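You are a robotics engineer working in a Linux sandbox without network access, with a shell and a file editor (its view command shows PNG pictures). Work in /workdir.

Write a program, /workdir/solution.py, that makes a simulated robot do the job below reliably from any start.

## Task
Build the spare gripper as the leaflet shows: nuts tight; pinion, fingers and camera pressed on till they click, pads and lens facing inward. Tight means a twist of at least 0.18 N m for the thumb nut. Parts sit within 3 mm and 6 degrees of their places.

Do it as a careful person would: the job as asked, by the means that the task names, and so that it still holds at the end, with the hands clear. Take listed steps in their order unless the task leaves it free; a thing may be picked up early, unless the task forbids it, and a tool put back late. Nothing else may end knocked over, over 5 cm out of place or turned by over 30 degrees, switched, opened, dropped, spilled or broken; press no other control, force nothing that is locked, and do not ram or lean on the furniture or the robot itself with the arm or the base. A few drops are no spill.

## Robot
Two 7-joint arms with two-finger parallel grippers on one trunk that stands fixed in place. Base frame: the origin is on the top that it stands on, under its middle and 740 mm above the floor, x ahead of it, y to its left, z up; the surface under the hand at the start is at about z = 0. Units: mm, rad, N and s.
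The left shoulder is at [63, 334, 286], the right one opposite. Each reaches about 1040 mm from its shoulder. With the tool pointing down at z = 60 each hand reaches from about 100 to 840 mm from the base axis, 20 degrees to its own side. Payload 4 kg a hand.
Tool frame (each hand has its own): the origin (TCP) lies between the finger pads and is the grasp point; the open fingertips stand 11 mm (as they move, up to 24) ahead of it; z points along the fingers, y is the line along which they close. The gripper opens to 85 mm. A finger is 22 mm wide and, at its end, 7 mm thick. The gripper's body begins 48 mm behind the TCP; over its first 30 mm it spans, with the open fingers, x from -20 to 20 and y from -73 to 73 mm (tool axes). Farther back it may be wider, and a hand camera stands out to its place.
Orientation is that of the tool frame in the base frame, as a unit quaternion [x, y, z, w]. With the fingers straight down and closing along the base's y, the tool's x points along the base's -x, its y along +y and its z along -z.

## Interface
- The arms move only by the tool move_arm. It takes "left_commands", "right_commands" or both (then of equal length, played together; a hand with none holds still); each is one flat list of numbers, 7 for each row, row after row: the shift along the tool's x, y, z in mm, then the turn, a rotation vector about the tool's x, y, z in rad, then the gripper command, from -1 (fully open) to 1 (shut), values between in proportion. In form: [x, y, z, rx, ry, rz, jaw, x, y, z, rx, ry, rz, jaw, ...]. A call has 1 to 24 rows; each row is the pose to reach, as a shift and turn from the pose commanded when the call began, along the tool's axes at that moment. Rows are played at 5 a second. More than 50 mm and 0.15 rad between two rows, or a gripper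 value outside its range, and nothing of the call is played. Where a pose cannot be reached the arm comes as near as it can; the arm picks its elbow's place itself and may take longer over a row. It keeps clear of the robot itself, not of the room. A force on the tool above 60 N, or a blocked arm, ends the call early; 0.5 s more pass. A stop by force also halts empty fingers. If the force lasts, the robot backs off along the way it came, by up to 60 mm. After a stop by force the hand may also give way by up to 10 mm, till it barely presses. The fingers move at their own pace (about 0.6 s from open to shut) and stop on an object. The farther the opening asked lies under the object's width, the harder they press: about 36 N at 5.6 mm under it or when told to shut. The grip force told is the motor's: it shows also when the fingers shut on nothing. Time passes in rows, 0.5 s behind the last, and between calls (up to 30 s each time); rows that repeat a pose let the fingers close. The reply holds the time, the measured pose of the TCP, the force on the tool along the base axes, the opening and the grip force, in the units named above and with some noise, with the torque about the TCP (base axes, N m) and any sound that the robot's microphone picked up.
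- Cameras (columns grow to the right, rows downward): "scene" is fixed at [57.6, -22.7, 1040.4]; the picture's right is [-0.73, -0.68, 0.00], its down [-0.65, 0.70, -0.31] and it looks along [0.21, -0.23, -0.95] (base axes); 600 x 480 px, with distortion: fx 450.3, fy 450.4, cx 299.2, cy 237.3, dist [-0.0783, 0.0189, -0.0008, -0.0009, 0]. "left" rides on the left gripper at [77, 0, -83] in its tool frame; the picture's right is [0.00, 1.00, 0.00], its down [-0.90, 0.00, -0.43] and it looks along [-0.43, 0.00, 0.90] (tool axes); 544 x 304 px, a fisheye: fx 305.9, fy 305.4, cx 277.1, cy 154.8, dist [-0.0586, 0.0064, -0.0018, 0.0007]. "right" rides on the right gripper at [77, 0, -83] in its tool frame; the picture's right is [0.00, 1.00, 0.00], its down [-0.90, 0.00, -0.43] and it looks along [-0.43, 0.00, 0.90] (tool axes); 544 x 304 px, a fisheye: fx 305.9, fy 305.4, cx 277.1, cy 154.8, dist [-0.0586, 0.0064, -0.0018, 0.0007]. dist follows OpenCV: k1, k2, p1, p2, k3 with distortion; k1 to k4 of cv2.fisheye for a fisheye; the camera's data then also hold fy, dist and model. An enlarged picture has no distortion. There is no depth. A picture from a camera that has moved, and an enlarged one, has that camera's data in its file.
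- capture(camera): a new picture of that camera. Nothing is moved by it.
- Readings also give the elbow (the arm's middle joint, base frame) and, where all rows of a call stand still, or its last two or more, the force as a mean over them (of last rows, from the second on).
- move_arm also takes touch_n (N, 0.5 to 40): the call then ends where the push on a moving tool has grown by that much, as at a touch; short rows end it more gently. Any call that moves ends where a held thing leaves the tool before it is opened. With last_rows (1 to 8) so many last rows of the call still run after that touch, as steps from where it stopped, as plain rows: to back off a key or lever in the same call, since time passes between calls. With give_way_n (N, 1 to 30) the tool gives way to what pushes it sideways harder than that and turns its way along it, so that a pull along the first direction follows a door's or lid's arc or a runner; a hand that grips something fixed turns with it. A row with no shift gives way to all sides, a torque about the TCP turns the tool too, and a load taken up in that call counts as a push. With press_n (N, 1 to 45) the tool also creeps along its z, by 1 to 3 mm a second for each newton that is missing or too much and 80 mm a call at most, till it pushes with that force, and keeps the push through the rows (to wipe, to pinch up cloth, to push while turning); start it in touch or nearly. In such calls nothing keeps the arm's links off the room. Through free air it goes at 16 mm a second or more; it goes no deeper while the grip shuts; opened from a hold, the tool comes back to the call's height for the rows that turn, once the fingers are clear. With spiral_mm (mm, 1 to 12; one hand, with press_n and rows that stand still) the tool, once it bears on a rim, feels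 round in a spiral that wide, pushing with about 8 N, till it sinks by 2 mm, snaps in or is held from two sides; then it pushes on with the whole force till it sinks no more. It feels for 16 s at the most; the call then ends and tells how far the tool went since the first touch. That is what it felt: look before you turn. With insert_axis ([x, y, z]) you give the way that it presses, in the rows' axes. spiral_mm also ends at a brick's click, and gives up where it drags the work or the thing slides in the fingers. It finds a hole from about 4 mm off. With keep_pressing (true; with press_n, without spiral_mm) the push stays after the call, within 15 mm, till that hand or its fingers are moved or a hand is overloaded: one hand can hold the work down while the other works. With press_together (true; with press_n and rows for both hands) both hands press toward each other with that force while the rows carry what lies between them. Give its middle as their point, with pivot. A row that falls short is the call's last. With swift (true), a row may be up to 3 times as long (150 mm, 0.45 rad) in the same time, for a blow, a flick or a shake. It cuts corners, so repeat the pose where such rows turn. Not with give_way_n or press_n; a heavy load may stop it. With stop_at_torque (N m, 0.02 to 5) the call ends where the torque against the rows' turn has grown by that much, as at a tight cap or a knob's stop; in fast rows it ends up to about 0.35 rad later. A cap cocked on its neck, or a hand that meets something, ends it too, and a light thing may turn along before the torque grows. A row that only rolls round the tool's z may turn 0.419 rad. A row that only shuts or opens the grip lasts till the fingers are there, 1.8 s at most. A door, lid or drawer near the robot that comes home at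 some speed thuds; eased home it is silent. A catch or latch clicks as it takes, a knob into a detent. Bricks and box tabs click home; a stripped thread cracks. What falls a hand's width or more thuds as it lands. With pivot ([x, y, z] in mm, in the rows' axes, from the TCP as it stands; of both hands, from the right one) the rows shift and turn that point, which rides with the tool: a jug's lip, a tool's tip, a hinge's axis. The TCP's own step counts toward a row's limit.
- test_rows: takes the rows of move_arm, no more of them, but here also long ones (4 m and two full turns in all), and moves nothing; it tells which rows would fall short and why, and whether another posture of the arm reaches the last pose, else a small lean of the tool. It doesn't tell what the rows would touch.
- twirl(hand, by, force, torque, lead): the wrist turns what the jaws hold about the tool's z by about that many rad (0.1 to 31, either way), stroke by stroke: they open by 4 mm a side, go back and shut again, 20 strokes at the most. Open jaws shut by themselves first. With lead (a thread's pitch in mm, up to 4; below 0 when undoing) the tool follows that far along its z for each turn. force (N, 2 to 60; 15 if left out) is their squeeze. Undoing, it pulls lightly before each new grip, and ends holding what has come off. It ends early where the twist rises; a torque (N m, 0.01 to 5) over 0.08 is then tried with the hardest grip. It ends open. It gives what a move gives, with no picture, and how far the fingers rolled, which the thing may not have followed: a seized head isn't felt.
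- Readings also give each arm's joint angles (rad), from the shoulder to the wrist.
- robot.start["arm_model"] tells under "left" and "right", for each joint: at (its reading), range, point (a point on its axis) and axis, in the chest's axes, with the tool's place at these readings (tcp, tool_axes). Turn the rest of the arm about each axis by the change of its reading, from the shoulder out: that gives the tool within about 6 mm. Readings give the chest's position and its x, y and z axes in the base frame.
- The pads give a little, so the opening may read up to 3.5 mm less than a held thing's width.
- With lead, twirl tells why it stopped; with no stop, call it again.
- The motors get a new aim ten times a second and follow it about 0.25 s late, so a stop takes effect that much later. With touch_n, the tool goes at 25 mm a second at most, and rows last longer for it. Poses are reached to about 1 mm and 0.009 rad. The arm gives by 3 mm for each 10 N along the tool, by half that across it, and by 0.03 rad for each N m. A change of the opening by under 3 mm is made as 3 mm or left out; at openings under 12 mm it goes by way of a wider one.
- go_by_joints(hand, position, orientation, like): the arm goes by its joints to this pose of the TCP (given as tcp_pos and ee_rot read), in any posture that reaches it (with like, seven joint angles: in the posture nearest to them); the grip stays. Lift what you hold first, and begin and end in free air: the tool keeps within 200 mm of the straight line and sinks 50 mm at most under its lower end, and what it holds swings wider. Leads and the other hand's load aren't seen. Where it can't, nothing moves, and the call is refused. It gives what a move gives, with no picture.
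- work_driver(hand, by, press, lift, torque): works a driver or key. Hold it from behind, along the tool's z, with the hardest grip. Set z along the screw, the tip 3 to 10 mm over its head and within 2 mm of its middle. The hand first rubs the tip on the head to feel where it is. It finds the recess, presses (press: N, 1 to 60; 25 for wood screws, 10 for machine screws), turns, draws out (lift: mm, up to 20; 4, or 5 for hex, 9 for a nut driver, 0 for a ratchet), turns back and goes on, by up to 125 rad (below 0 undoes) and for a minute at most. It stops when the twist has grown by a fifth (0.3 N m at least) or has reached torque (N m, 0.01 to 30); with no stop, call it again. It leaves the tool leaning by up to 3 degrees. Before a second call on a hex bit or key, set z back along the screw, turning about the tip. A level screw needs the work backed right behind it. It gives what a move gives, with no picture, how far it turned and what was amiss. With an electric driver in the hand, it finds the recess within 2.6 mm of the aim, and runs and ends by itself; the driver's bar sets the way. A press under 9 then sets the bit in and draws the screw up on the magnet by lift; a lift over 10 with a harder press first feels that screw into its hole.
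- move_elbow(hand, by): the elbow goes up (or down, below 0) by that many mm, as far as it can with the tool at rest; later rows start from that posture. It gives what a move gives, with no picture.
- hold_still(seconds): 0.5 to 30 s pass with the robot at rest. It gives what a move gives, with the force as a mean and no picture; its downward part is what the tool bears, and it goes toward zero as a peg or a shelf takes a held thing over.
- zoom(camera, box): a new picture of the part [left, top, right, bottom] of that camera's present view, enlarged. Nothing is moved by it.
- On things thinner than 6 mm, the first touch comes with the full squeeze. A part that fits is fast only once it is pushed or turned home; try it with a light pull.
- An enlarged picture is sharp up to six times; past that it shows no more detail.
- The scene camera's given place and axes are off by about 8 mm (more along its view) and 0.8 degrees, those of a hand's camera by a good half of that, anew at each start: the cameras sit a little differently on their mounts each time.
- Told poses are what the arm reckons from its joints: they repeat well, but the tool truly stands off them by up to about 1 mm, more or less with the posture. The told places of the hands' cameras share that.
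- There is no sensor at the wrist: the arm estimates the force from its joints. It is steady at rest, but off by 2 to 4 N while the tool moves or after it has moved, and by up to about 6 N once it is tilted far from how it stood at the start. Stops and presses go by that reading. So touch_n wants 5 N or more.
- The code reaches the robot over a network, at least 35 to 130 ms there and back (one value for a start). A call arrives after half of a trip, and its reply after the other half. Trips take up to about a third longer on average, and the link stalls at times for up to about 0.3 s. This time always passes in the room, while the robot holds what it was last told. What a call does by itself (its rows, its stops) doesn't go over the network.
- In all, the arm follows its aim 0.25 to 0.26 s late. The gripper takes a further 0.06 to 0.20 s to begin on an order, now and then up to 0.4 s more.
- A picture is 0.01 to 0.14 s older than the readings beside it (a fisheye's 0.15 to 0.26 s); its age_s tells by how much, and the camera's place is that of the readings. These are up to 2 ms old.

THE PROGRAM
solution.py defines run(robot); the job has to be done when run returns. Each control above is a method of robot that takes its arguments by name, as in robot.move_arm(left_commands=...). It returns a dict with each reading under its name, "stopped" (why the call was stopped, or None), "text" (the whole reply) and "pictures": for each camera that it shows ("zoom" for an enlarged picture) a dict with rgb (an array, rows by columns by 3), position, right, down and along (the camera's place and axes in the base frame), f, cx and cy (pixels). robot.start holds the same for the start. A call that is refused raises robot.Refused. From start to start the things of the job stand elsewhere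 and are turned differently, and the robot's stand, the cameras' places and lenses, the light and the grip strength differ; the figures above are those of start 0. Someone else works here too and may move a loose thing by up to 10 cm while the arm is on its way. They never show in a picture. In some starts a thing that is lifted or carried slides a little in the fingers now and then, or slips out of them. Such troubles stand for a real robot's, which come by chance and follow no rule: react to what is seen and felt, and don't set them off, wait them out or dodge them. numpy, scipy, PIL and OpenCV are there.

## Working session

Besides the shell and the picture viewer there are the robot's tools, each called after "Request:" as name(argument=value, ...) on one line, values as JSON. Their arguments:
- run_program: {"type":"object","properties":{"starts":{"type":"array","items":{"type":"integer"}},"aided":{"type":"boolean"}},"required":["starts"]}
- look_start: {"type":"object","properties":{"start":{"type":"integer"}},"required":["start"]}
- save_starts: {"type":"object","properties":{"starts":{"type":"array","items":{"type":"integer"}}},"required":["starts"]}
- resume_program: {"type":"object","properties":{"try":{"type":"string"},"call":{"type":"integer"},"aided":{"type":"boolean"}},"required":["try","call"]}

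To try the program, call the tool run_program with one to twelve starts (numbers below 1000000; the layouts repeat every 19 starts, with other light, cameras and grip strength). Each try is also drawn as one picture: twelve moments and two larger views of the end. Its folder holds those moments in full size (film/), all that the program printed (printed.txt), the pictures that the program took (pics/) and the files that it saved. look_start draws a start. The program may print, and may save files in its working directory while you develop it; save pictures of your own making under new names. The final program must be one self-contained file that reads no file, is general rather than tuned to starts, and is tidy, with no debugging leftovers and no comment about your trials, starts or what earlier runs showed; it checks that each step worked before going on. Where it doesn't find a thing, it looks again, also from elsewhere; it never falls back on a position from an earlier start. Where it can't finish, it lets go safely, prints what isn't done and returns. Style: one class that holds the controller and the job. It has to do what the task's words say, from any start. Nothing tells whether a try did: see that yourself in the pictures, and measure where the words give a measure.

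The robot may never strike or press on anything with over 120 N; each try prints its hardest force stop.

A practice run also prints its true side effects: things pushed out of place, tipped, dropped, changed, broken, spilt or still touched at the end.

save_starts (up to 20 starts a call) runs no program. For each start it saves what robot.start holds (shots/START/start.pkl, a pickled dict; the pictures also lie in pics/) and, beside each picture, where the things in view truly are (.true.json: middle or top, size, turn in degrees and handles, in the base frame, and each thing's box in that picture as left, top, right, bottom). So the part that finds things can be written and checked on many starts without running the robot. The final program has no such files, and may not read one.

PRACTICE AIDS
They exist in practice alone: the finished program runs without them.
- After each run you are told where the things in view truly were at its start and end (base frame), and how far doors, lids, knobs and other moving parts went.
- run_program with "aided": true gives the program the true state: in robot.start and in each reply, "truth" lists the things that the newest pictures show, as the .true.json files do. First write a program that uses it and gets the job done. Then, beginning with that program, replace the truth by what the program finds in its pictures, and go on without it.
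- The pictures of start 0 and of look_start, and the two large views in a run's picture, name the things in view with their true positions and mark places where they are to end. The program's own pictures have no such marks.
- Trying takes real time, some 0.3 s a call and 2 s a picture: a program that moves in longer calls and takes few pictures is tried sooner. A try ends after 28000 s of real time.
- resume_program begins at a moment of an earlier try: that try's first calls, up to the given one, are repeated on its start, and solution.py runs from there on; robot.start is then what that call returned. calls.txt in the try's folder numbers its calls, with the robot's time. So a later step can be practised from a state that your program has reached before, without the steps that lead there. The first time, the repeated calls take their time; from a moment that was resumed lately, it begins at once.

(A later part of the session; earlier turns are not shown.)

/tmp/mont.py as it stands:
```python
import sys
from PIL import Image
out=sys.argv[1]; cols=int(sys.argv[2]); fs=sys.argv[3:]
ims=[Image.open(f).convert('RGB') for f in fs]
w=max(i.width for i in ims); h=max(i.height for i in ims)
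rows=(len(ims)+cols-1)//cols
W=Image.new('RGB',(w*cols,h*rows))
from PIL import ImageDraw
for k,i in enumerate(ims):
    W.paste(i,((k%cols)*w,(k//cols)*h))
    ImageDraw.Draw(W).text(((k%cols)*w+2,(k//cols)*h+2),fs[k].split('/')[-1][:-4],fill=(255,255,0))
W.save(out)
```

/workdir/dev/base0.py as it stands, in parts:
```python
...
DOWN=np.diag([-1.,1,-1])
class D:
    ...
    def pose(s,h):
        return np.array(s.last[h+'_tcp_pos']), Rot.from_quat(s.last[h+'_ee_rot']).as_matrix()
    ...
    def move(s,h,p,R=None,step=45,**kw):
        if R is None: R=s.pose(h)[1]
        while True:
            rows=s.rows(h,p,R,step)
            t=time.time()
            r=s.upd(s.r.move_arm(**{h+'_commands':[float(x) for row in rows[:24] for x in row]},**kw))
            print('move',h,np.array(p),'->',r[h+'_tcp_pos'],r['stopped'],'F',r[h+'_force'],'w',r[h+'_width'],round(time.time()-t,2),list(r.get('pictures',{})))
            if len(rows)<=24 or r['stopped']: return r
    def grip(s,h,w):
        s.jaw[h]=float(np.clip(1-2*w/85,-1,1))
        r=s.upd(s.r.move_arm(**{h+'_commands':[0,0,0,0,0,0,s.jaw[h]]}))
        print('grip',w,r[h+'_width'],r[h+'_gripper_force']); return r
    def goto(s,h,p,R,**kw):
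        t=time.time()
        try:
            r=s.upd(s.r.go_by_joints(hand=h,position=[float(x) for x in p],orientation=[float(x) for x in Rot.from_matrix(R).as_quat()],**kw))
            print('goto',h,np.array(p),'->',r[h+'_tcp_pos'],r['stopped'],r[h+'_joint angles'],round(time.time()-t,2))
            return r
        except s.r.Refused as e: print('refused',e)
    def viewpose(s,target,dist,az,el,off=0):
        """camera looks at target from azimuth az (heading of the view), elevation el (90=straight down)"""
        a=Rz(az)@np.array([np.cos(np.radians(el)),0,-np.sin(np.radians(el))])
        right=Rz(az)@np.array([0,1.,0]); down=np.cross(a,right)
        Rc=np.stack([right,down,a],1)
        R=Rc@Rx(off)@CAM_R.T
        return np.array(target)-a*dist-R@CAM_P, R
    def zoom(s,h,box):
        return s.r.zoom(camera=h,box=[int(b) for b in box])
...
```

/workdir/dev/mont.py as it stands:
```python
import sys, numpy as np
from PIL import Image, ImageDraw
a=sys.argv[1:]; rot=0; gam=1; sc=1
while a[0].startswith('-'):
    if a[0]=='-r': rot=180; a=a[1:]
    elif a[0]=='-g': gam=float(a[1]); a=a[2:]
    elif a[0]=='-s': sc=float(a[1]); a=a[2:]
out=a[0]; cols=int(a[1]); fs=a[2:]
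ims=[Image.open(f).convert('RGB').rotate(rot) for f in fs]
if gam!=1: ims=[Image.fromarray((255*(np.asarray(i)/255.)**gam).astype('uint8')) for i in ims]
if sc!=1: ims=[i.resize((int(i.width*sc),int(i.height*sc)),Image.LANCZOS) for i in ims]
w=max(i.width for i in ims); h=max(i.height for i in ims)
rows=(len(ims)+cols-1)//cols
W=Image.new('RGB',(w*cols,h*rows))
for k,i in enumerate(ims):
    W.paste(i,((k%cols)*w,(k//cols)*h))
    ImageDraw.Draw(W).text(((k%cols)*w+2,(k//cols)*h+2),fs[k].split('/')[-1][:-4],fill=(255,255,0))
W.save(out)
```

View /tmp/a.png

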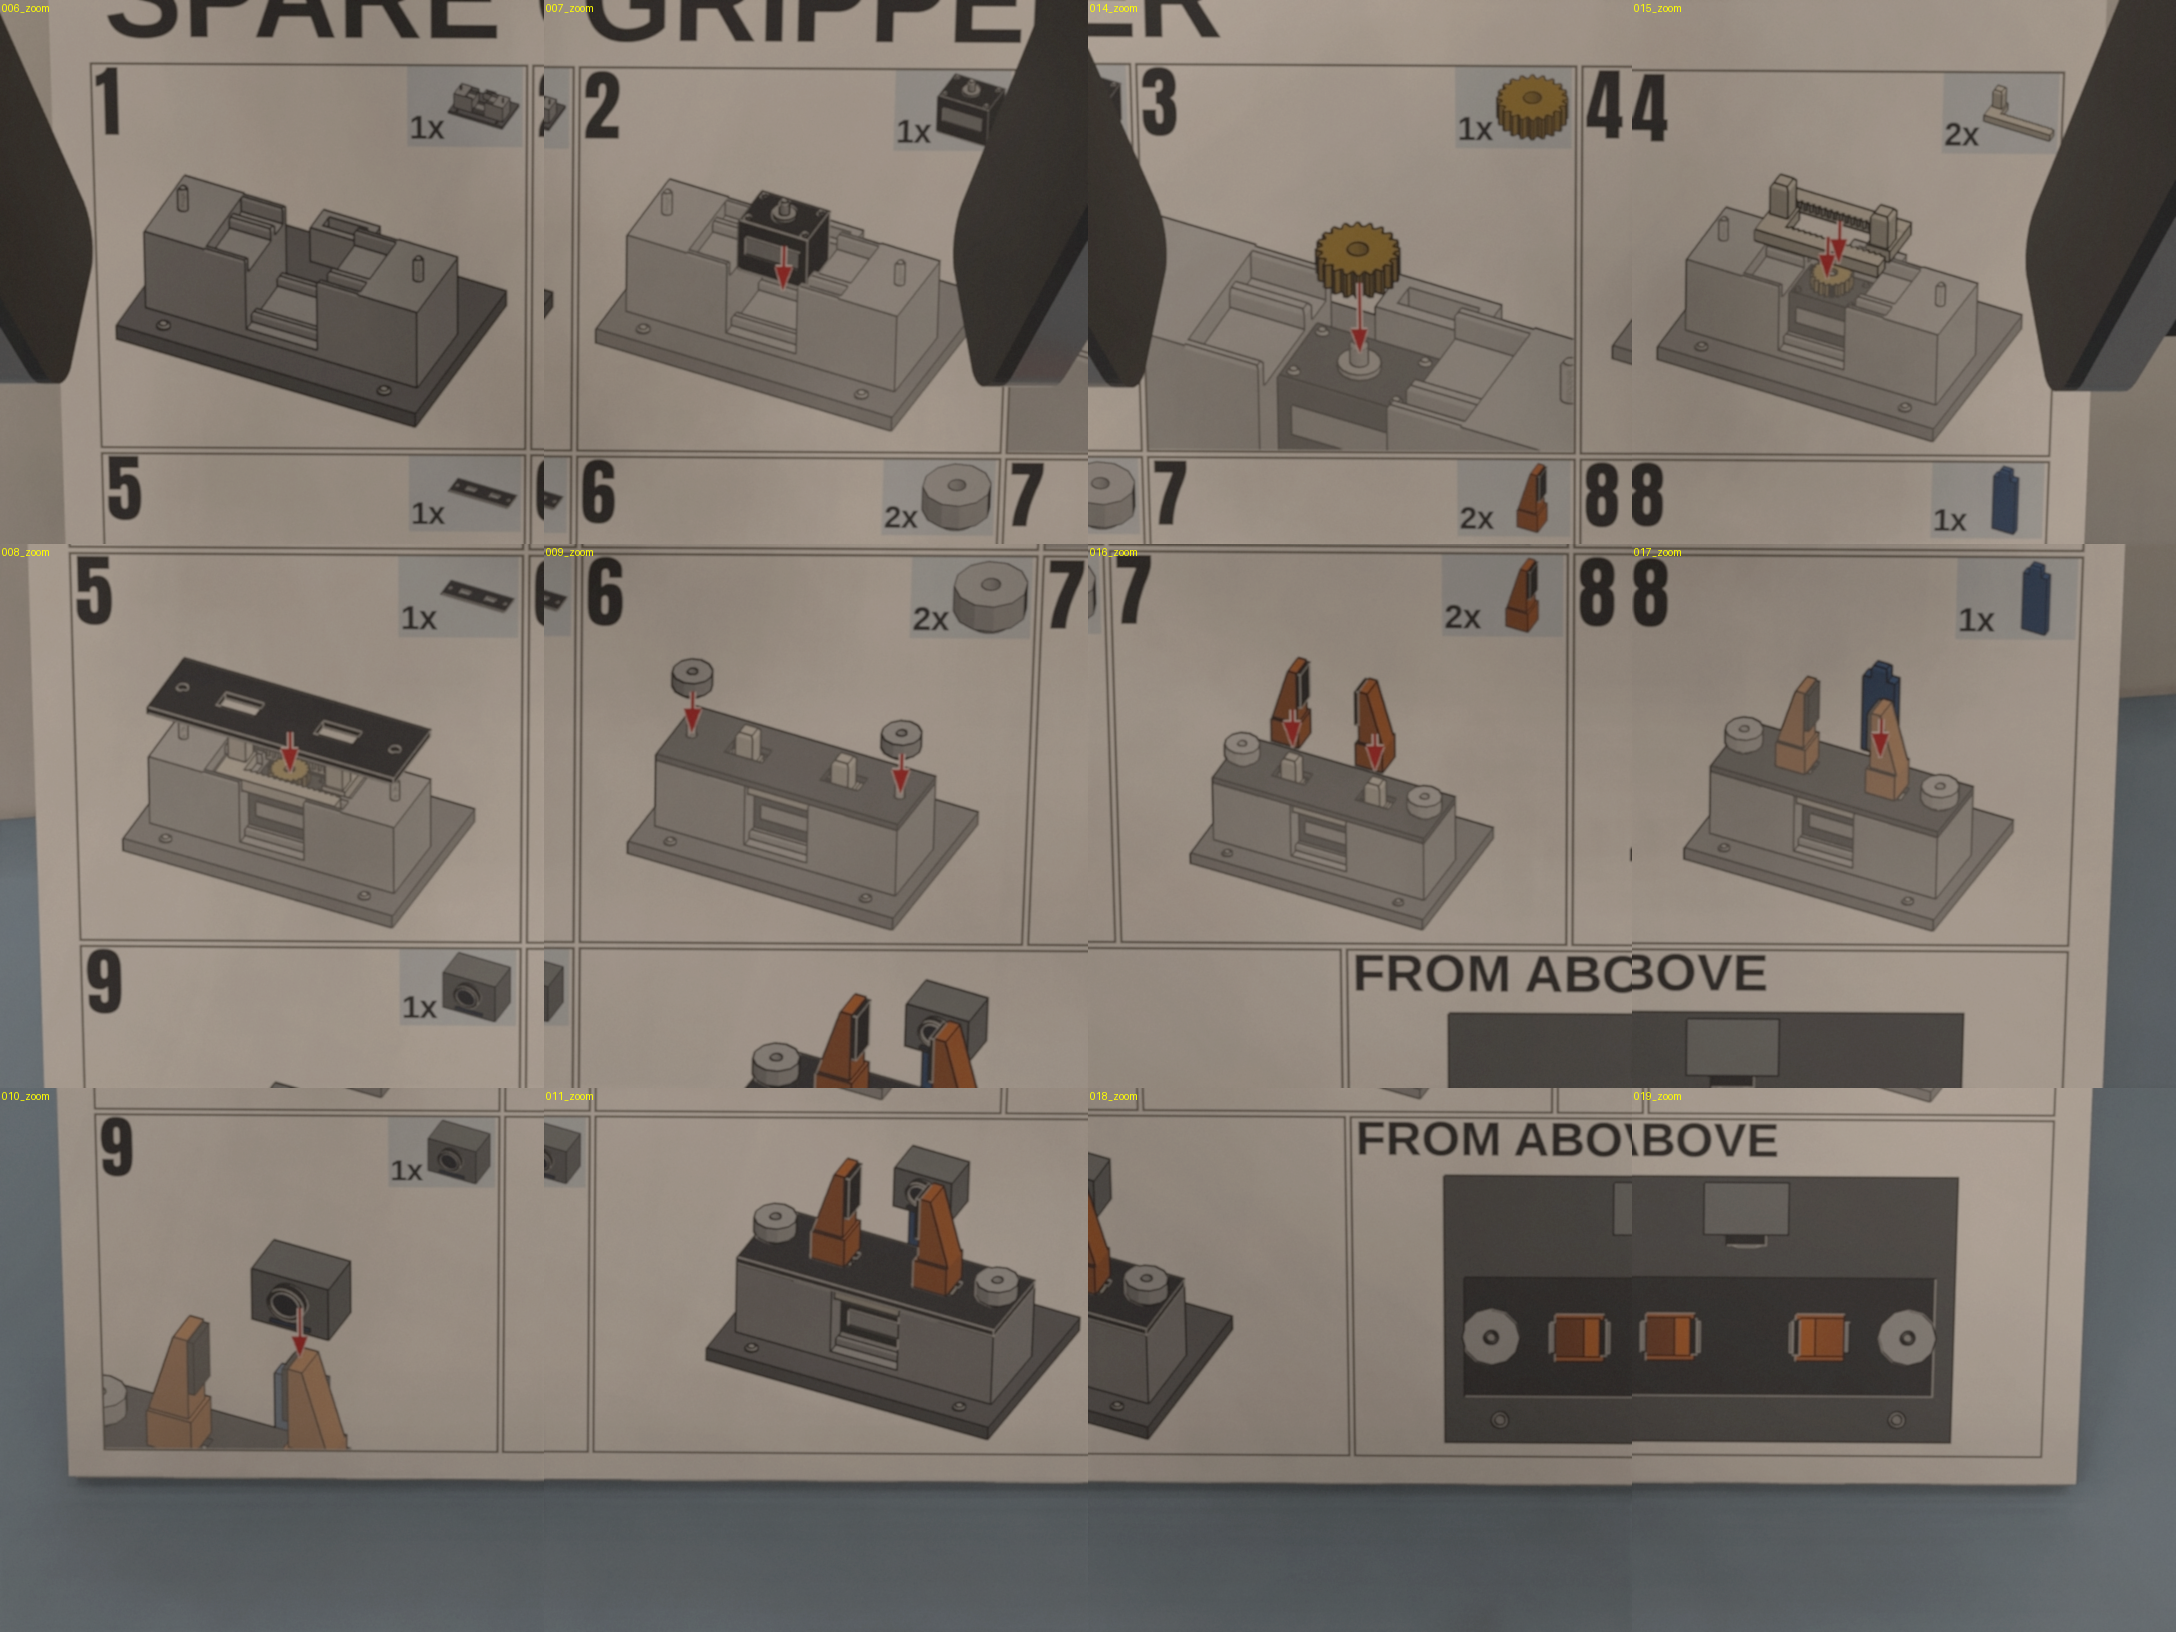

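```bash
cd /workdir; cat >> dev/base0.py <<'EOF'
def proj(pic,P):
    Rc=np.stack([pic['right'],pic['down'],pic['along']],1)
    q=Rc.T@(np.array(P)-pic['position'])
    th=np.arctan2(np.hypot(q[0],q[1]),q[2]); k=pic['dist']
    r=th*(1+k[0]*th**2+k[1]*th**4+k[2]*th**6+k[3]*th**8)/max(1e-9,np.hypot(q[0],q[1]))
    return pic['cx']+pic['f']*r*q[0], pic['cy']+pic['fy']*r*q[1]
def skew(a): return np.array([[0,-a[2],a[1]],[a[2],0,-a[0]],[-a[1],a[0],0]])
class Arm:
    def __init__(s,m,chest):
        s.q0=np.array(m['at']); s.lim=np.array(m['range']); s.pt=np.array(m['point'])+chest
        s.ax=np.array(m['axis']); s.ax/=np.linalg.norm(s.ax,axis=1)[:,None]
        s.tcp=np.array(m['tcp'])+chest; s.R=Rot.from_matrix(np.array(m['tool_axes']).T).as_matrix()
        s.K=np.array([skew(a) for a in s.ax]); s.K2=s.K@s.K
    def fk(s,q):
        n=len(q); R=np.tile(np.eye(3),(n,1,1)); t=np.zeros((n,3)); P=[];A=[]
        for i in range(7):
            P.append(R@s.pt[i]+t); A.append(R@s.ax[i])
            d=(q[:,i]-s.q0[i])[:,None,None]
            Ri=np.eye(3)+np.sin(d)*s.K[i]+(1-np.cos(d))*s.K2[i]
            t=t+np.einsum('nij,nj->ni',R,s.pt[i]-Ri@s.pt[i]); R=R@Ri
        return R@s.tcp+t,R@s.R,np.stack(P,1),np.stack(A,1)
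    def ik(s,p,R,q,it=40):
        q=q.copy()
        for _ in range(it):
            pp,RR,P,A=s.fk(q)
            e=np.concatenate([(p-pp)/300,Rot.from_matrix(R@RR.transpose(0,2,1)).as_rotvec()],1)
            J=np.concatenate([np.cross(A,pp[:,None]-P)/300,A],2).transpose(0,2,1)
            dq=np.einsum('nji,nj->ni',J,np.linalg.solve(J@J.transpose(0,2,1)+1e-3*np.eye(6),e[...,None])[...,0])
            dq/=np.maximum(1,np.abs(dq).max(1)/0.5)[:,None]
            q=np.clip(q+dq,s.lim[:,0]+0.08,s.lim[:,1]-0.08)
        return q,np.linalg.norm(e,axis=1)<0.004
def best_q(d,h,p,R):
    a=Arm(d.r.start['arm_model'][h],np.array(d.r.start['chest position']))
    cur=np.array(d.last[h+'_joint angles']); rng=np.random.default_rng(0)
    seeds=cur+rng.normal(size=(120,7))*np.array([1,.4,1,.4,.6,.4,2])
    q,ok=a.ik(np.array(p),R,np.clip(seeds,a.lim[:,0],a.lim[:,1]))
    _,_,P,_=a.fk(q)
    ok&=(P[:,3,2]>380)&(q[:,5]*cur[5]>0)
    if not ok.any(): return None
    c=np.linalg.norm((q-cur)*[1,1,1,1,1,1,.3],axis=1)-P[:,3,2]/200+np.where(ok,0,1e9)
    return q[c.argmin()]
def jgo(d,h,p,R):
    q=best_q(d,h,p,R)
    if q is None: print('no ik',h,p); return None
    return d.goto(h,p,R,like=[float(x) for x in q])
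def view(d,h,T,dist,az,el,w,up=260):
    p,R=d.viewpose(T,dist,az,el)
    if best_q(d,h,p,R) is None: print('skip',T,az,el); return
    p0,R0=d.pose(h)
    if p0[2]<up-5: d.move(h,[p0[0],p0[1],up],R0)
    if jgo(d,h,[p[0],p[1],max(up,p[2])],R) is None: return
    d.move(h,p,R); d.move(h,p,R)
    robot=d.r; robot.hold_still(seconds=0.5)
    d.zoom(h,[277-w/2,155-w/2,277+w/2,155+w/2]) 
EOF
cat > dev/e3.py <<'EOF'
def run(robot):
    d=D(robot)
    d.move('right',[300,-350,350],DOWN)
    d.move('left',[400,100,330],DOWN)
    for T,w in (([459,106,23],130),([363,92,11],91),([418,213,8],91)):
        for az,el in ((30,90),(30,40),(-60,40),(120,40),(-150,50)) if w>100 else ((0,90),(0,35)):
            view(d,'left',T,170,az,el,w)
    p0,R0=d.pose('left'); d.move('left',[p0[0],p0[1],330],R0)
    jgo(d,'left',[300,380,350],DOWN)
    for T,w,vs in (([406,-91,20],180,((12,90),(102,45),(-78,45),(12,50))),([470,-200,10],150,((11,90),(101,40),(-79,40),(11,45))),([261,-240,21],110,((-39,90),(-39,35),(141,45),(51,45))),([337,-260,21],280,((0,90),(0,45),(-180,45))),([257,-310,47],180,((0,30),(90,30),(45,60),(180,40)))):
        for az,el in vs:
            view(d,'right',T,180,az,el,w,up=300)
EOF
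cat dev/base0.py dev/e3.py > solution.py
```

```text
(no output)
```

Request:
run_program(starts=[1], aided=true)

```text
start 1: the program ran to its end; ended at 294 s after 134 calls; force stops 0; side effects: none; picture: runs/005_start1/film.png
truly, at the start (base frame, mm): servo motor middle [459.0, 106.0, 23.0], turned 30.0 degrees; toothed rack middle [406.0, -91.0, 20.0], turned -168.0 degrees; toothed rack middle [153.0, 181.0, 22.0], turned 135.0 degrees; slotted cover middle [337.0, -260.0, 21.0], turned -90.0 degrees; camera bracket middle [257.0, -310.0, 47.0], turned -90.0 degrees; thumb nut middle [418.0, 213.0, 8.0], turned -100.0 degrees; gripper finger middle [127.0, -128.0, 10.0], turned 131.0 degrees; thumb nut middle [275.0, 229.0, 8.0], turned -124.0 degrees; gripper finger middle [470.0, -200.0, 10.0], turned -169.0 degrees; brass pinion middle [363.0, 92.0, 11.0], turned 161.0 degrees; wrist camera middle [261.0, -240.0, 21.0], turned -129.0 degrees; gripper leaflet middle [650.0, -180.0, 133.0], turned -98.0 degrees; small peg board middle [262.0, 291.0, 79.0], turned 180.0 degrees; gripper housing middle [249.0, -70.0, 47.0], turned -90.0 degrees
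truly, at the end (base frame, mm): servo motor middle [459.0, 106.0, 23.0], turned 30.0 degrees; toothed rack middle [406.0, -91.0, 20.0], turned -168.0 degrees; toothed rack middle [153.0, 181.0, 22.0], turned 135.0 degrees; slotted cover middle [337.0, -260.0, 21.0], turned -90.0 degrees; camera bracket middle [257.0, -310.0, 47.0], turned -90.0 degrees; thumb nut middle [418.0, 213.0, 8.0], turned -100.0 degrees; gripper finger middle [127.0, -128.0, 10.0], turned 131.0 degrees; thumb nut middle [275.0, 229.0, 8.0], turned -124.0 degrees; gripper finger middle [514.0, -145.0, 10.0], turned -157.0 degrees; brass pinion middle [363.0, 92.0, 11.0], turned 161.0 degrees; wrist camera middle [261.0, -240.0, 21.0], turned -129.0 degrees; gripper housing middle [249.0, -70.0, 47.0], turned -90.0 degrees; small peg board middle [262.0, 291.0, 79.0], turned 180.0 degrees; hexagon plug middle [301.0, 398.0, 18.0], turned -90.0 degrees; hexagon plug middle [301.0, 338.0, 18.0], turned -90.0 degrees; hexagon plug middle [211.0, 398.0, 18.0], turned -90.0 degrees
9, 2.56] 1.09
move right [ 287.3  -261.29   92.96] -> [287.3, -260.7, 92.2] None F [-0.2, -1.3, -0.1] w 85.3 0.68 []
move right [ 287.3  -261.29   92.96] -> [287.3, -261.8, 93.7] None F [0.1, -0.8, -0.6] w 85.3 0.35 []
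skip [261, -240, 21] -39 35
move right [ 287.3 -261.8  300. ] -> [287.1, -261.7, 300.0] None F [0.3, -0.3, 0.1] w 85.3 0.92 []
goto right [ 281.95 -256.96  300.  ] -> [282.1, -257.1, 299.7] None [0.016, 0.024, -0.009, 1.92, -0.218, 1.464, -0.649] 3.8
move right [ 281.95 -256.96   95.81] -> [281.5, -256.9, 96.0] None F [-0.4, -0.2, 0.5] w 85.3 0.74 []
move right [ 281.95 -256.96   95.81] -> [282.3, -256.5, 96.1] None F [-0.8, -1.3, -0.5] w 85.3 0.64 []
skip [261, -240, 21] 51 45
move right [ 282.3 -256.5  300. ] -> [280.8, -257.4, 300.7] None F [-1.1, -1.5, -0.3] w 85.3 0.68 []
goto right [ 370.84 -260.    300.  ] -> [370.9, -260.3, 300.2] None [0.005, 0.38, -0.215, 1.517, -0.016, 1.689, 2.922] 4.34
move right [ 370.84 -260.     92.96] -> [371.0, -260.0, 92.7] None F [0.0, -2.0, -0.3] w 85.3 0.98 []
move right [ 370.84 -260.     92.96] -> [371.4, -259.7, 92.6] None F [-1.0, -1.4, 0.3] w 85.3 0.38 []
skip [337, -260, 21] 0 45
move right [ 371.4 -259.7  300. ] -> [371.4, -259.2, 301.0] None F [-0.9, -1.4, 0.0] w 85.3 0.72 []
goto right [ 363.96 -260.    300.  ] -> [364.0, -260.3, 299.9] None [-0.045, 0.29, -0.281, 1.609, 0.002, 1.581, -0.236] 3.71
move right [ 363.96 -260.     95.81] -> [363.0, -260.1, 95.5] None F [-1.0, -0.3, 0.9] w 85.3 0.96 []
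move right [ 363.96 -260.     95.81] -> [364.4, -259.5, 96.0] None F [-0.2, -0.8, -0.4] w 85.3 0.33 []
skip [257, -310, 47] 0 30
move right [ 364.4 -259.5  300. ] -> [362.8, -259.6, 300.2] None F [-0.7, -0.6, 0.5] w 85.3 0.7 []
goto right [ 257.  -355.4  300. ] -> [257.2, -355.3, 299.8] None [-0.564, 0.007, 0.237, 2.068, -0.407, 1.527, -0.654] 0.92
move right [ 257.   -355.4   112.28] -> [256.3, -354.5, 112.1] None F [-0.4, -1.1, -0.5] w 85.3 0.76 []
move right [ 257.   -355.4   112.28] -> [257.5, -356.6, 112.9] None F [0.9, -1.1, -0.7] w 85.3 0.37 []
skip [257, -310, 47] 45 60
move right [ 257.5 -356.6  300. ] -> [257.1, -355.8, 299.7] None F [1.1, -1.4, -1.1] w 85.3 0.78 []
goto right [ 290.37 -310.    300.  ] -> [290.6, -310.2, 300.2] None [-0.091, 0.173, -0.166, 1.791, -0.005, 1.609, -0.079] 1.1
move right [ 290.37 -310.    119.17] -> [289.5, -310.3, 118.4] None F [-0.2, -0.3, 1.5] w 85.3 1.08 []
move right [ 290.37 -310.    119.17] -> [291.2, -309.3, 119.4] None F [0.4, -1.3, 0.5] w 85.3 0.34 []
```

```bash
cd /workdir; grep -E "skip|refus|no ik" runs/005_start1/printed.txt; ls runs/005_start1/pics/*zoom.png | wc -l; python3 dev/mont.py -r -g 0.7 -s 0.8 /tmp/a.png 5 $(ls runs/005_start1/pics/*zoom.png)
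```

```text
skip [418, 213, 8] 0 35
skip [261, -240, 21] -39 35
skip [261, -240, 21] 51 45
skip [337, -260, 21] 0 45
skip [257, -310, 47] 0 30
skip [257, -310, 47] 45 60
22
```

View /tmp/a.png

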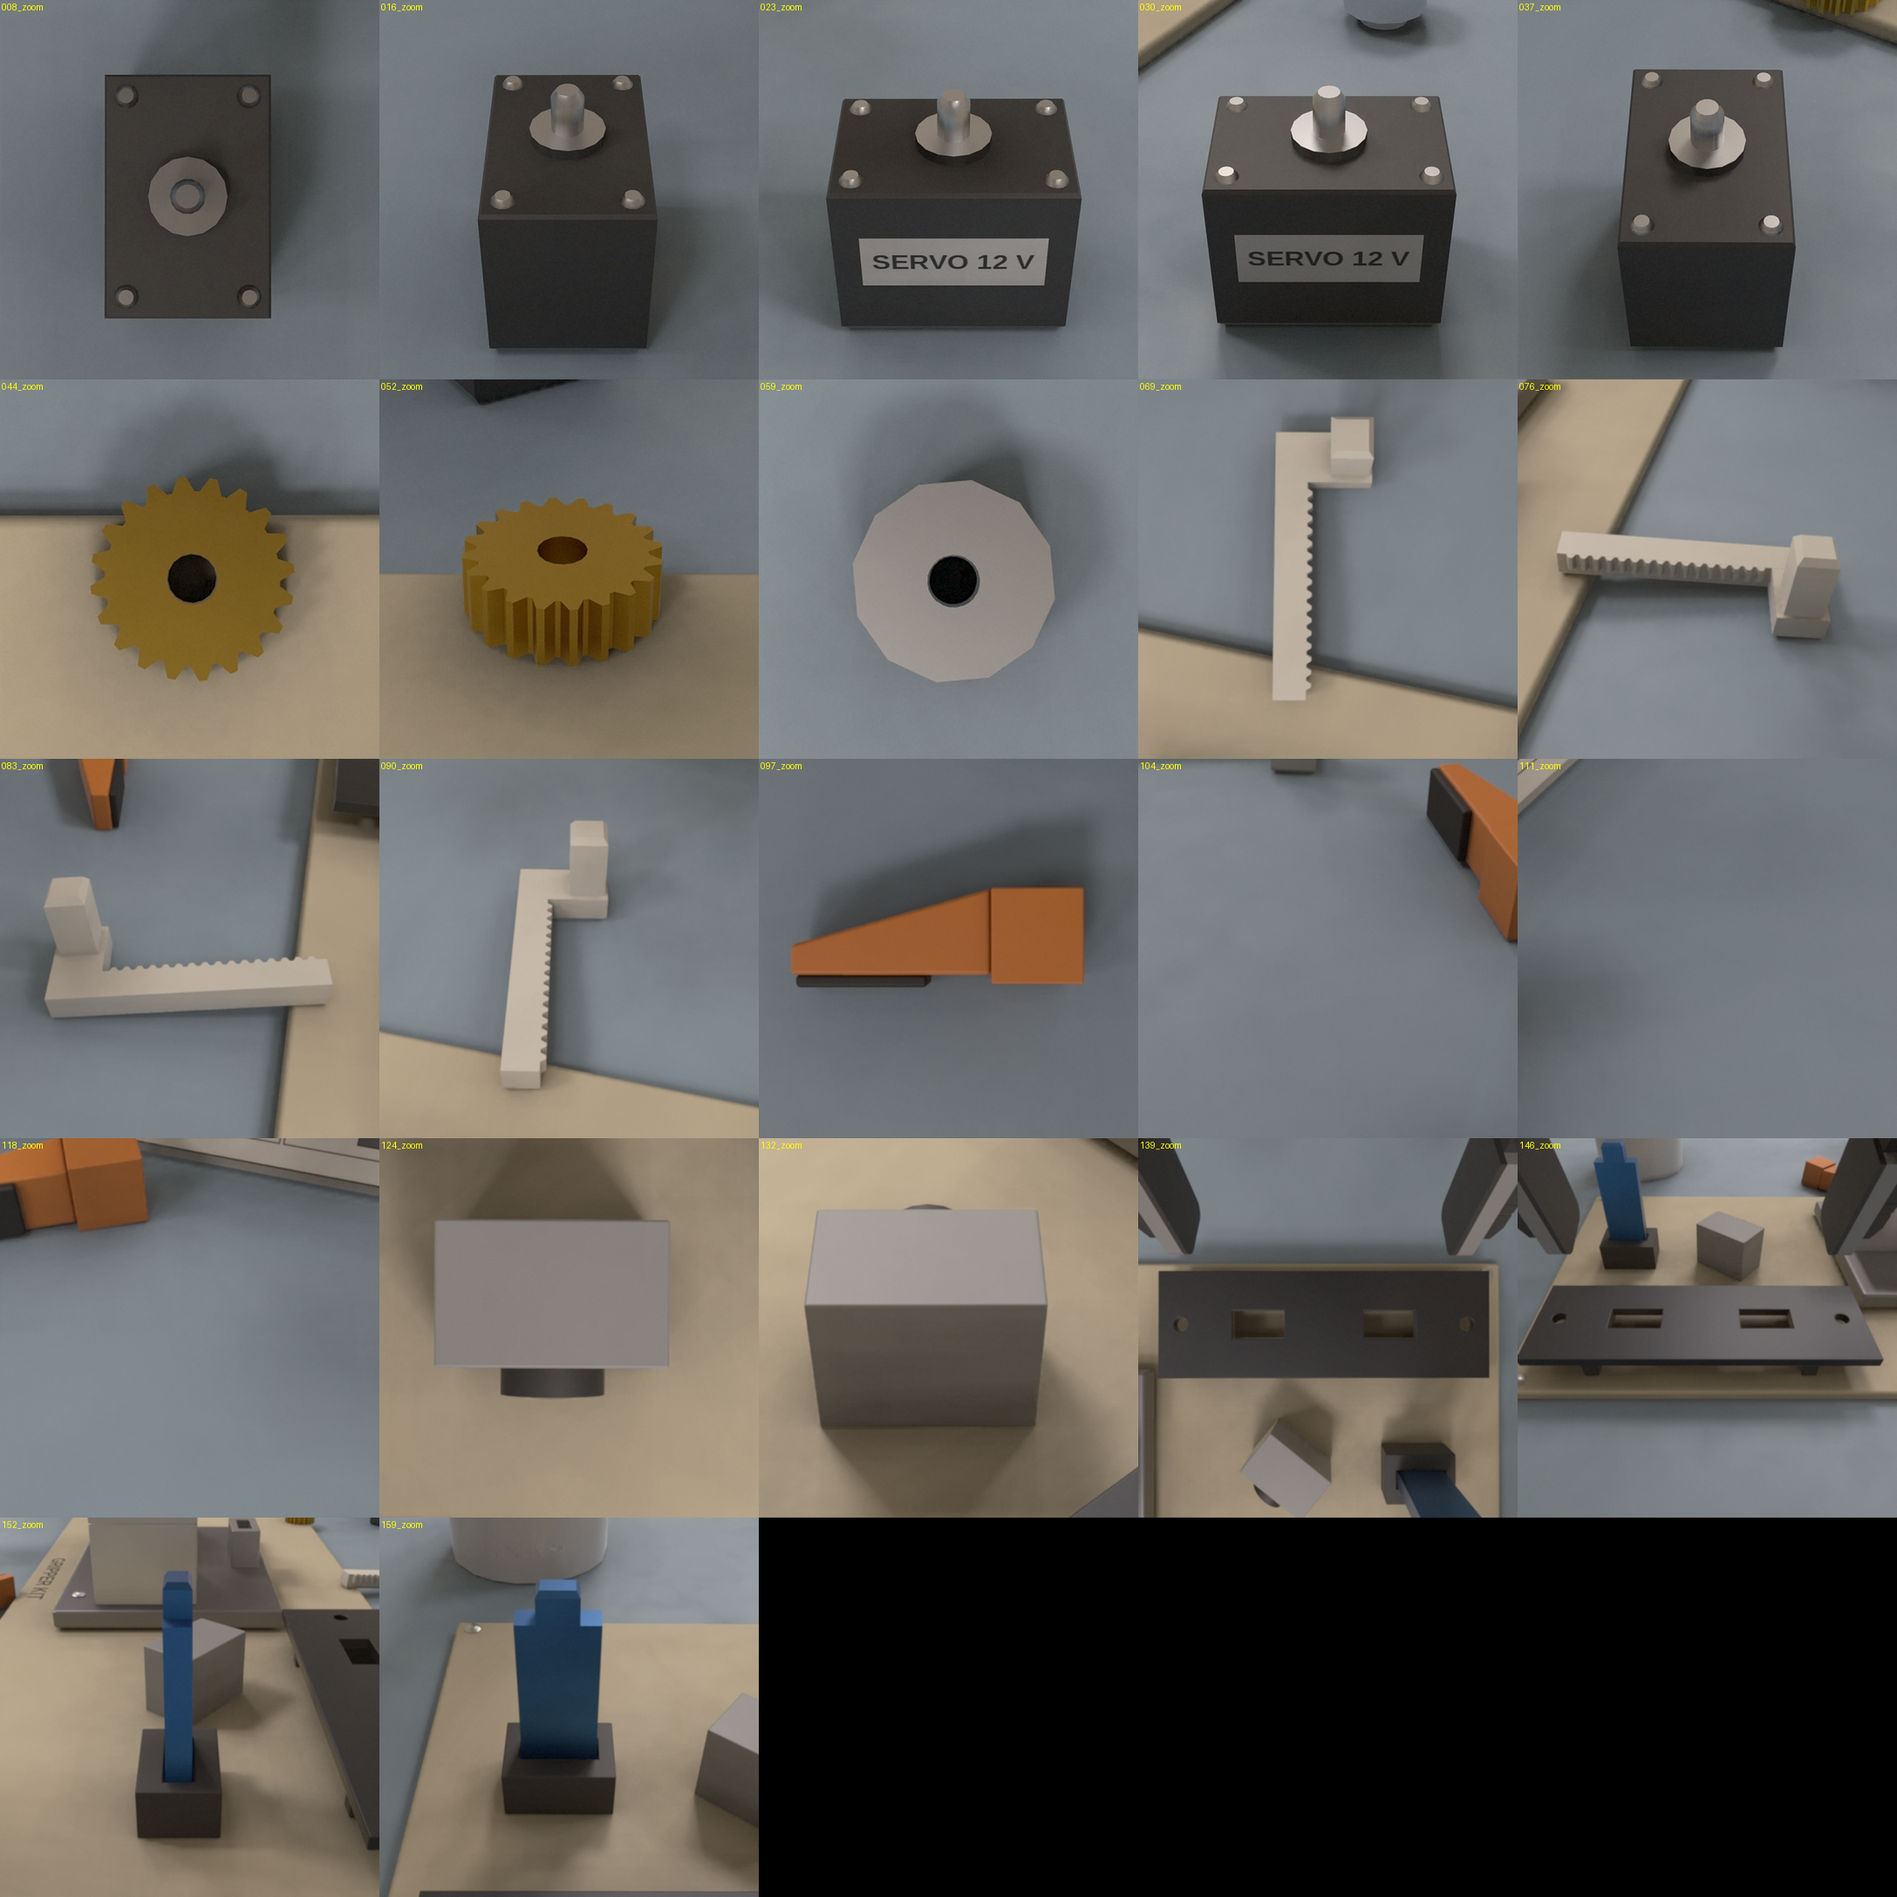

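```bash
cd /workdir; python3 - <<'EOF'
s=open('dev/base0.py').read()
s=s.replace("""            dq=np.einsum('nji,nj->ni',J,np.linalg.solve(J@J.transpose(0,2,1)+1e-3*np.eye(6),e[...,None])[...,0])
""","""            dq=np.einsum('nji,nj->ni',J,np.linalg.solve(J@J.transpose(0,2,1)+1e-3*np.eye(6),e[...,None])[...,0])
            J=J*~(((q+dq)<s.lim[:,0]+0.12)|((q+dq)>s.lim[:,1]-0.12))[:,None,:] if _>8 else J
            dq=np.einsum('nji,nj->ni',J,np.linalg.solve(J@J.transpose(0,2,1)+1e-3*np.eye(6),e[...,None])[...,0])
""")
s=s.replace("d.move(h,p,R); d.move(h,p,R)","d.move(h,p,R)")
open('dev/base0.py','w').write(s)
EOF
cat > dev/e4.py <<'EOF'
def run(robot):
    d=D(robot); t0=time.time()
    d.move('left',[300,380,350],DOWN)
    H=[249,-70,50]
    for az,el,dist,w in ((180,90,270,230),(90,90,270,230),(-90,90,270,230),(0,90,270,230),(180,50,270,230),(135,45,270,230),(-135,45,270,230),(90,45,270,200),(-90,45,270,200),(30,50,270,230),(180,25,270,230)):
        view(d,'right',H,dist,az,el,w,up=260)
        if el<60:
            d.zoom('right',[277-50,155-50,277+50,155+50])
    p0,R0=d.pose('right'); d.move('right',[p0[0],p0[1],300],R0)
    p,R=d.viewpose([350,-420,0],330,180,90)
    jgo(d,'right',p,R)
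    for w in (85,70,55,40,25,10,0):
        d.grip('right',w); robot.hold_still(seconds=0.5)
        robot.capture(camera='right')
        d.zoom('right',[277-140,24,277+140,304])
        u=277-w/2*2.7
        d.zoom('right',[u-65,304-130,u+65,304]); d.zoom('right',[554-u-65,304-130,554-u+65,304])
    print('T',time.time()-t0)
EOF
cat dev/base0.py dev/e4.py > solution.py
```

```text
(no output)
```

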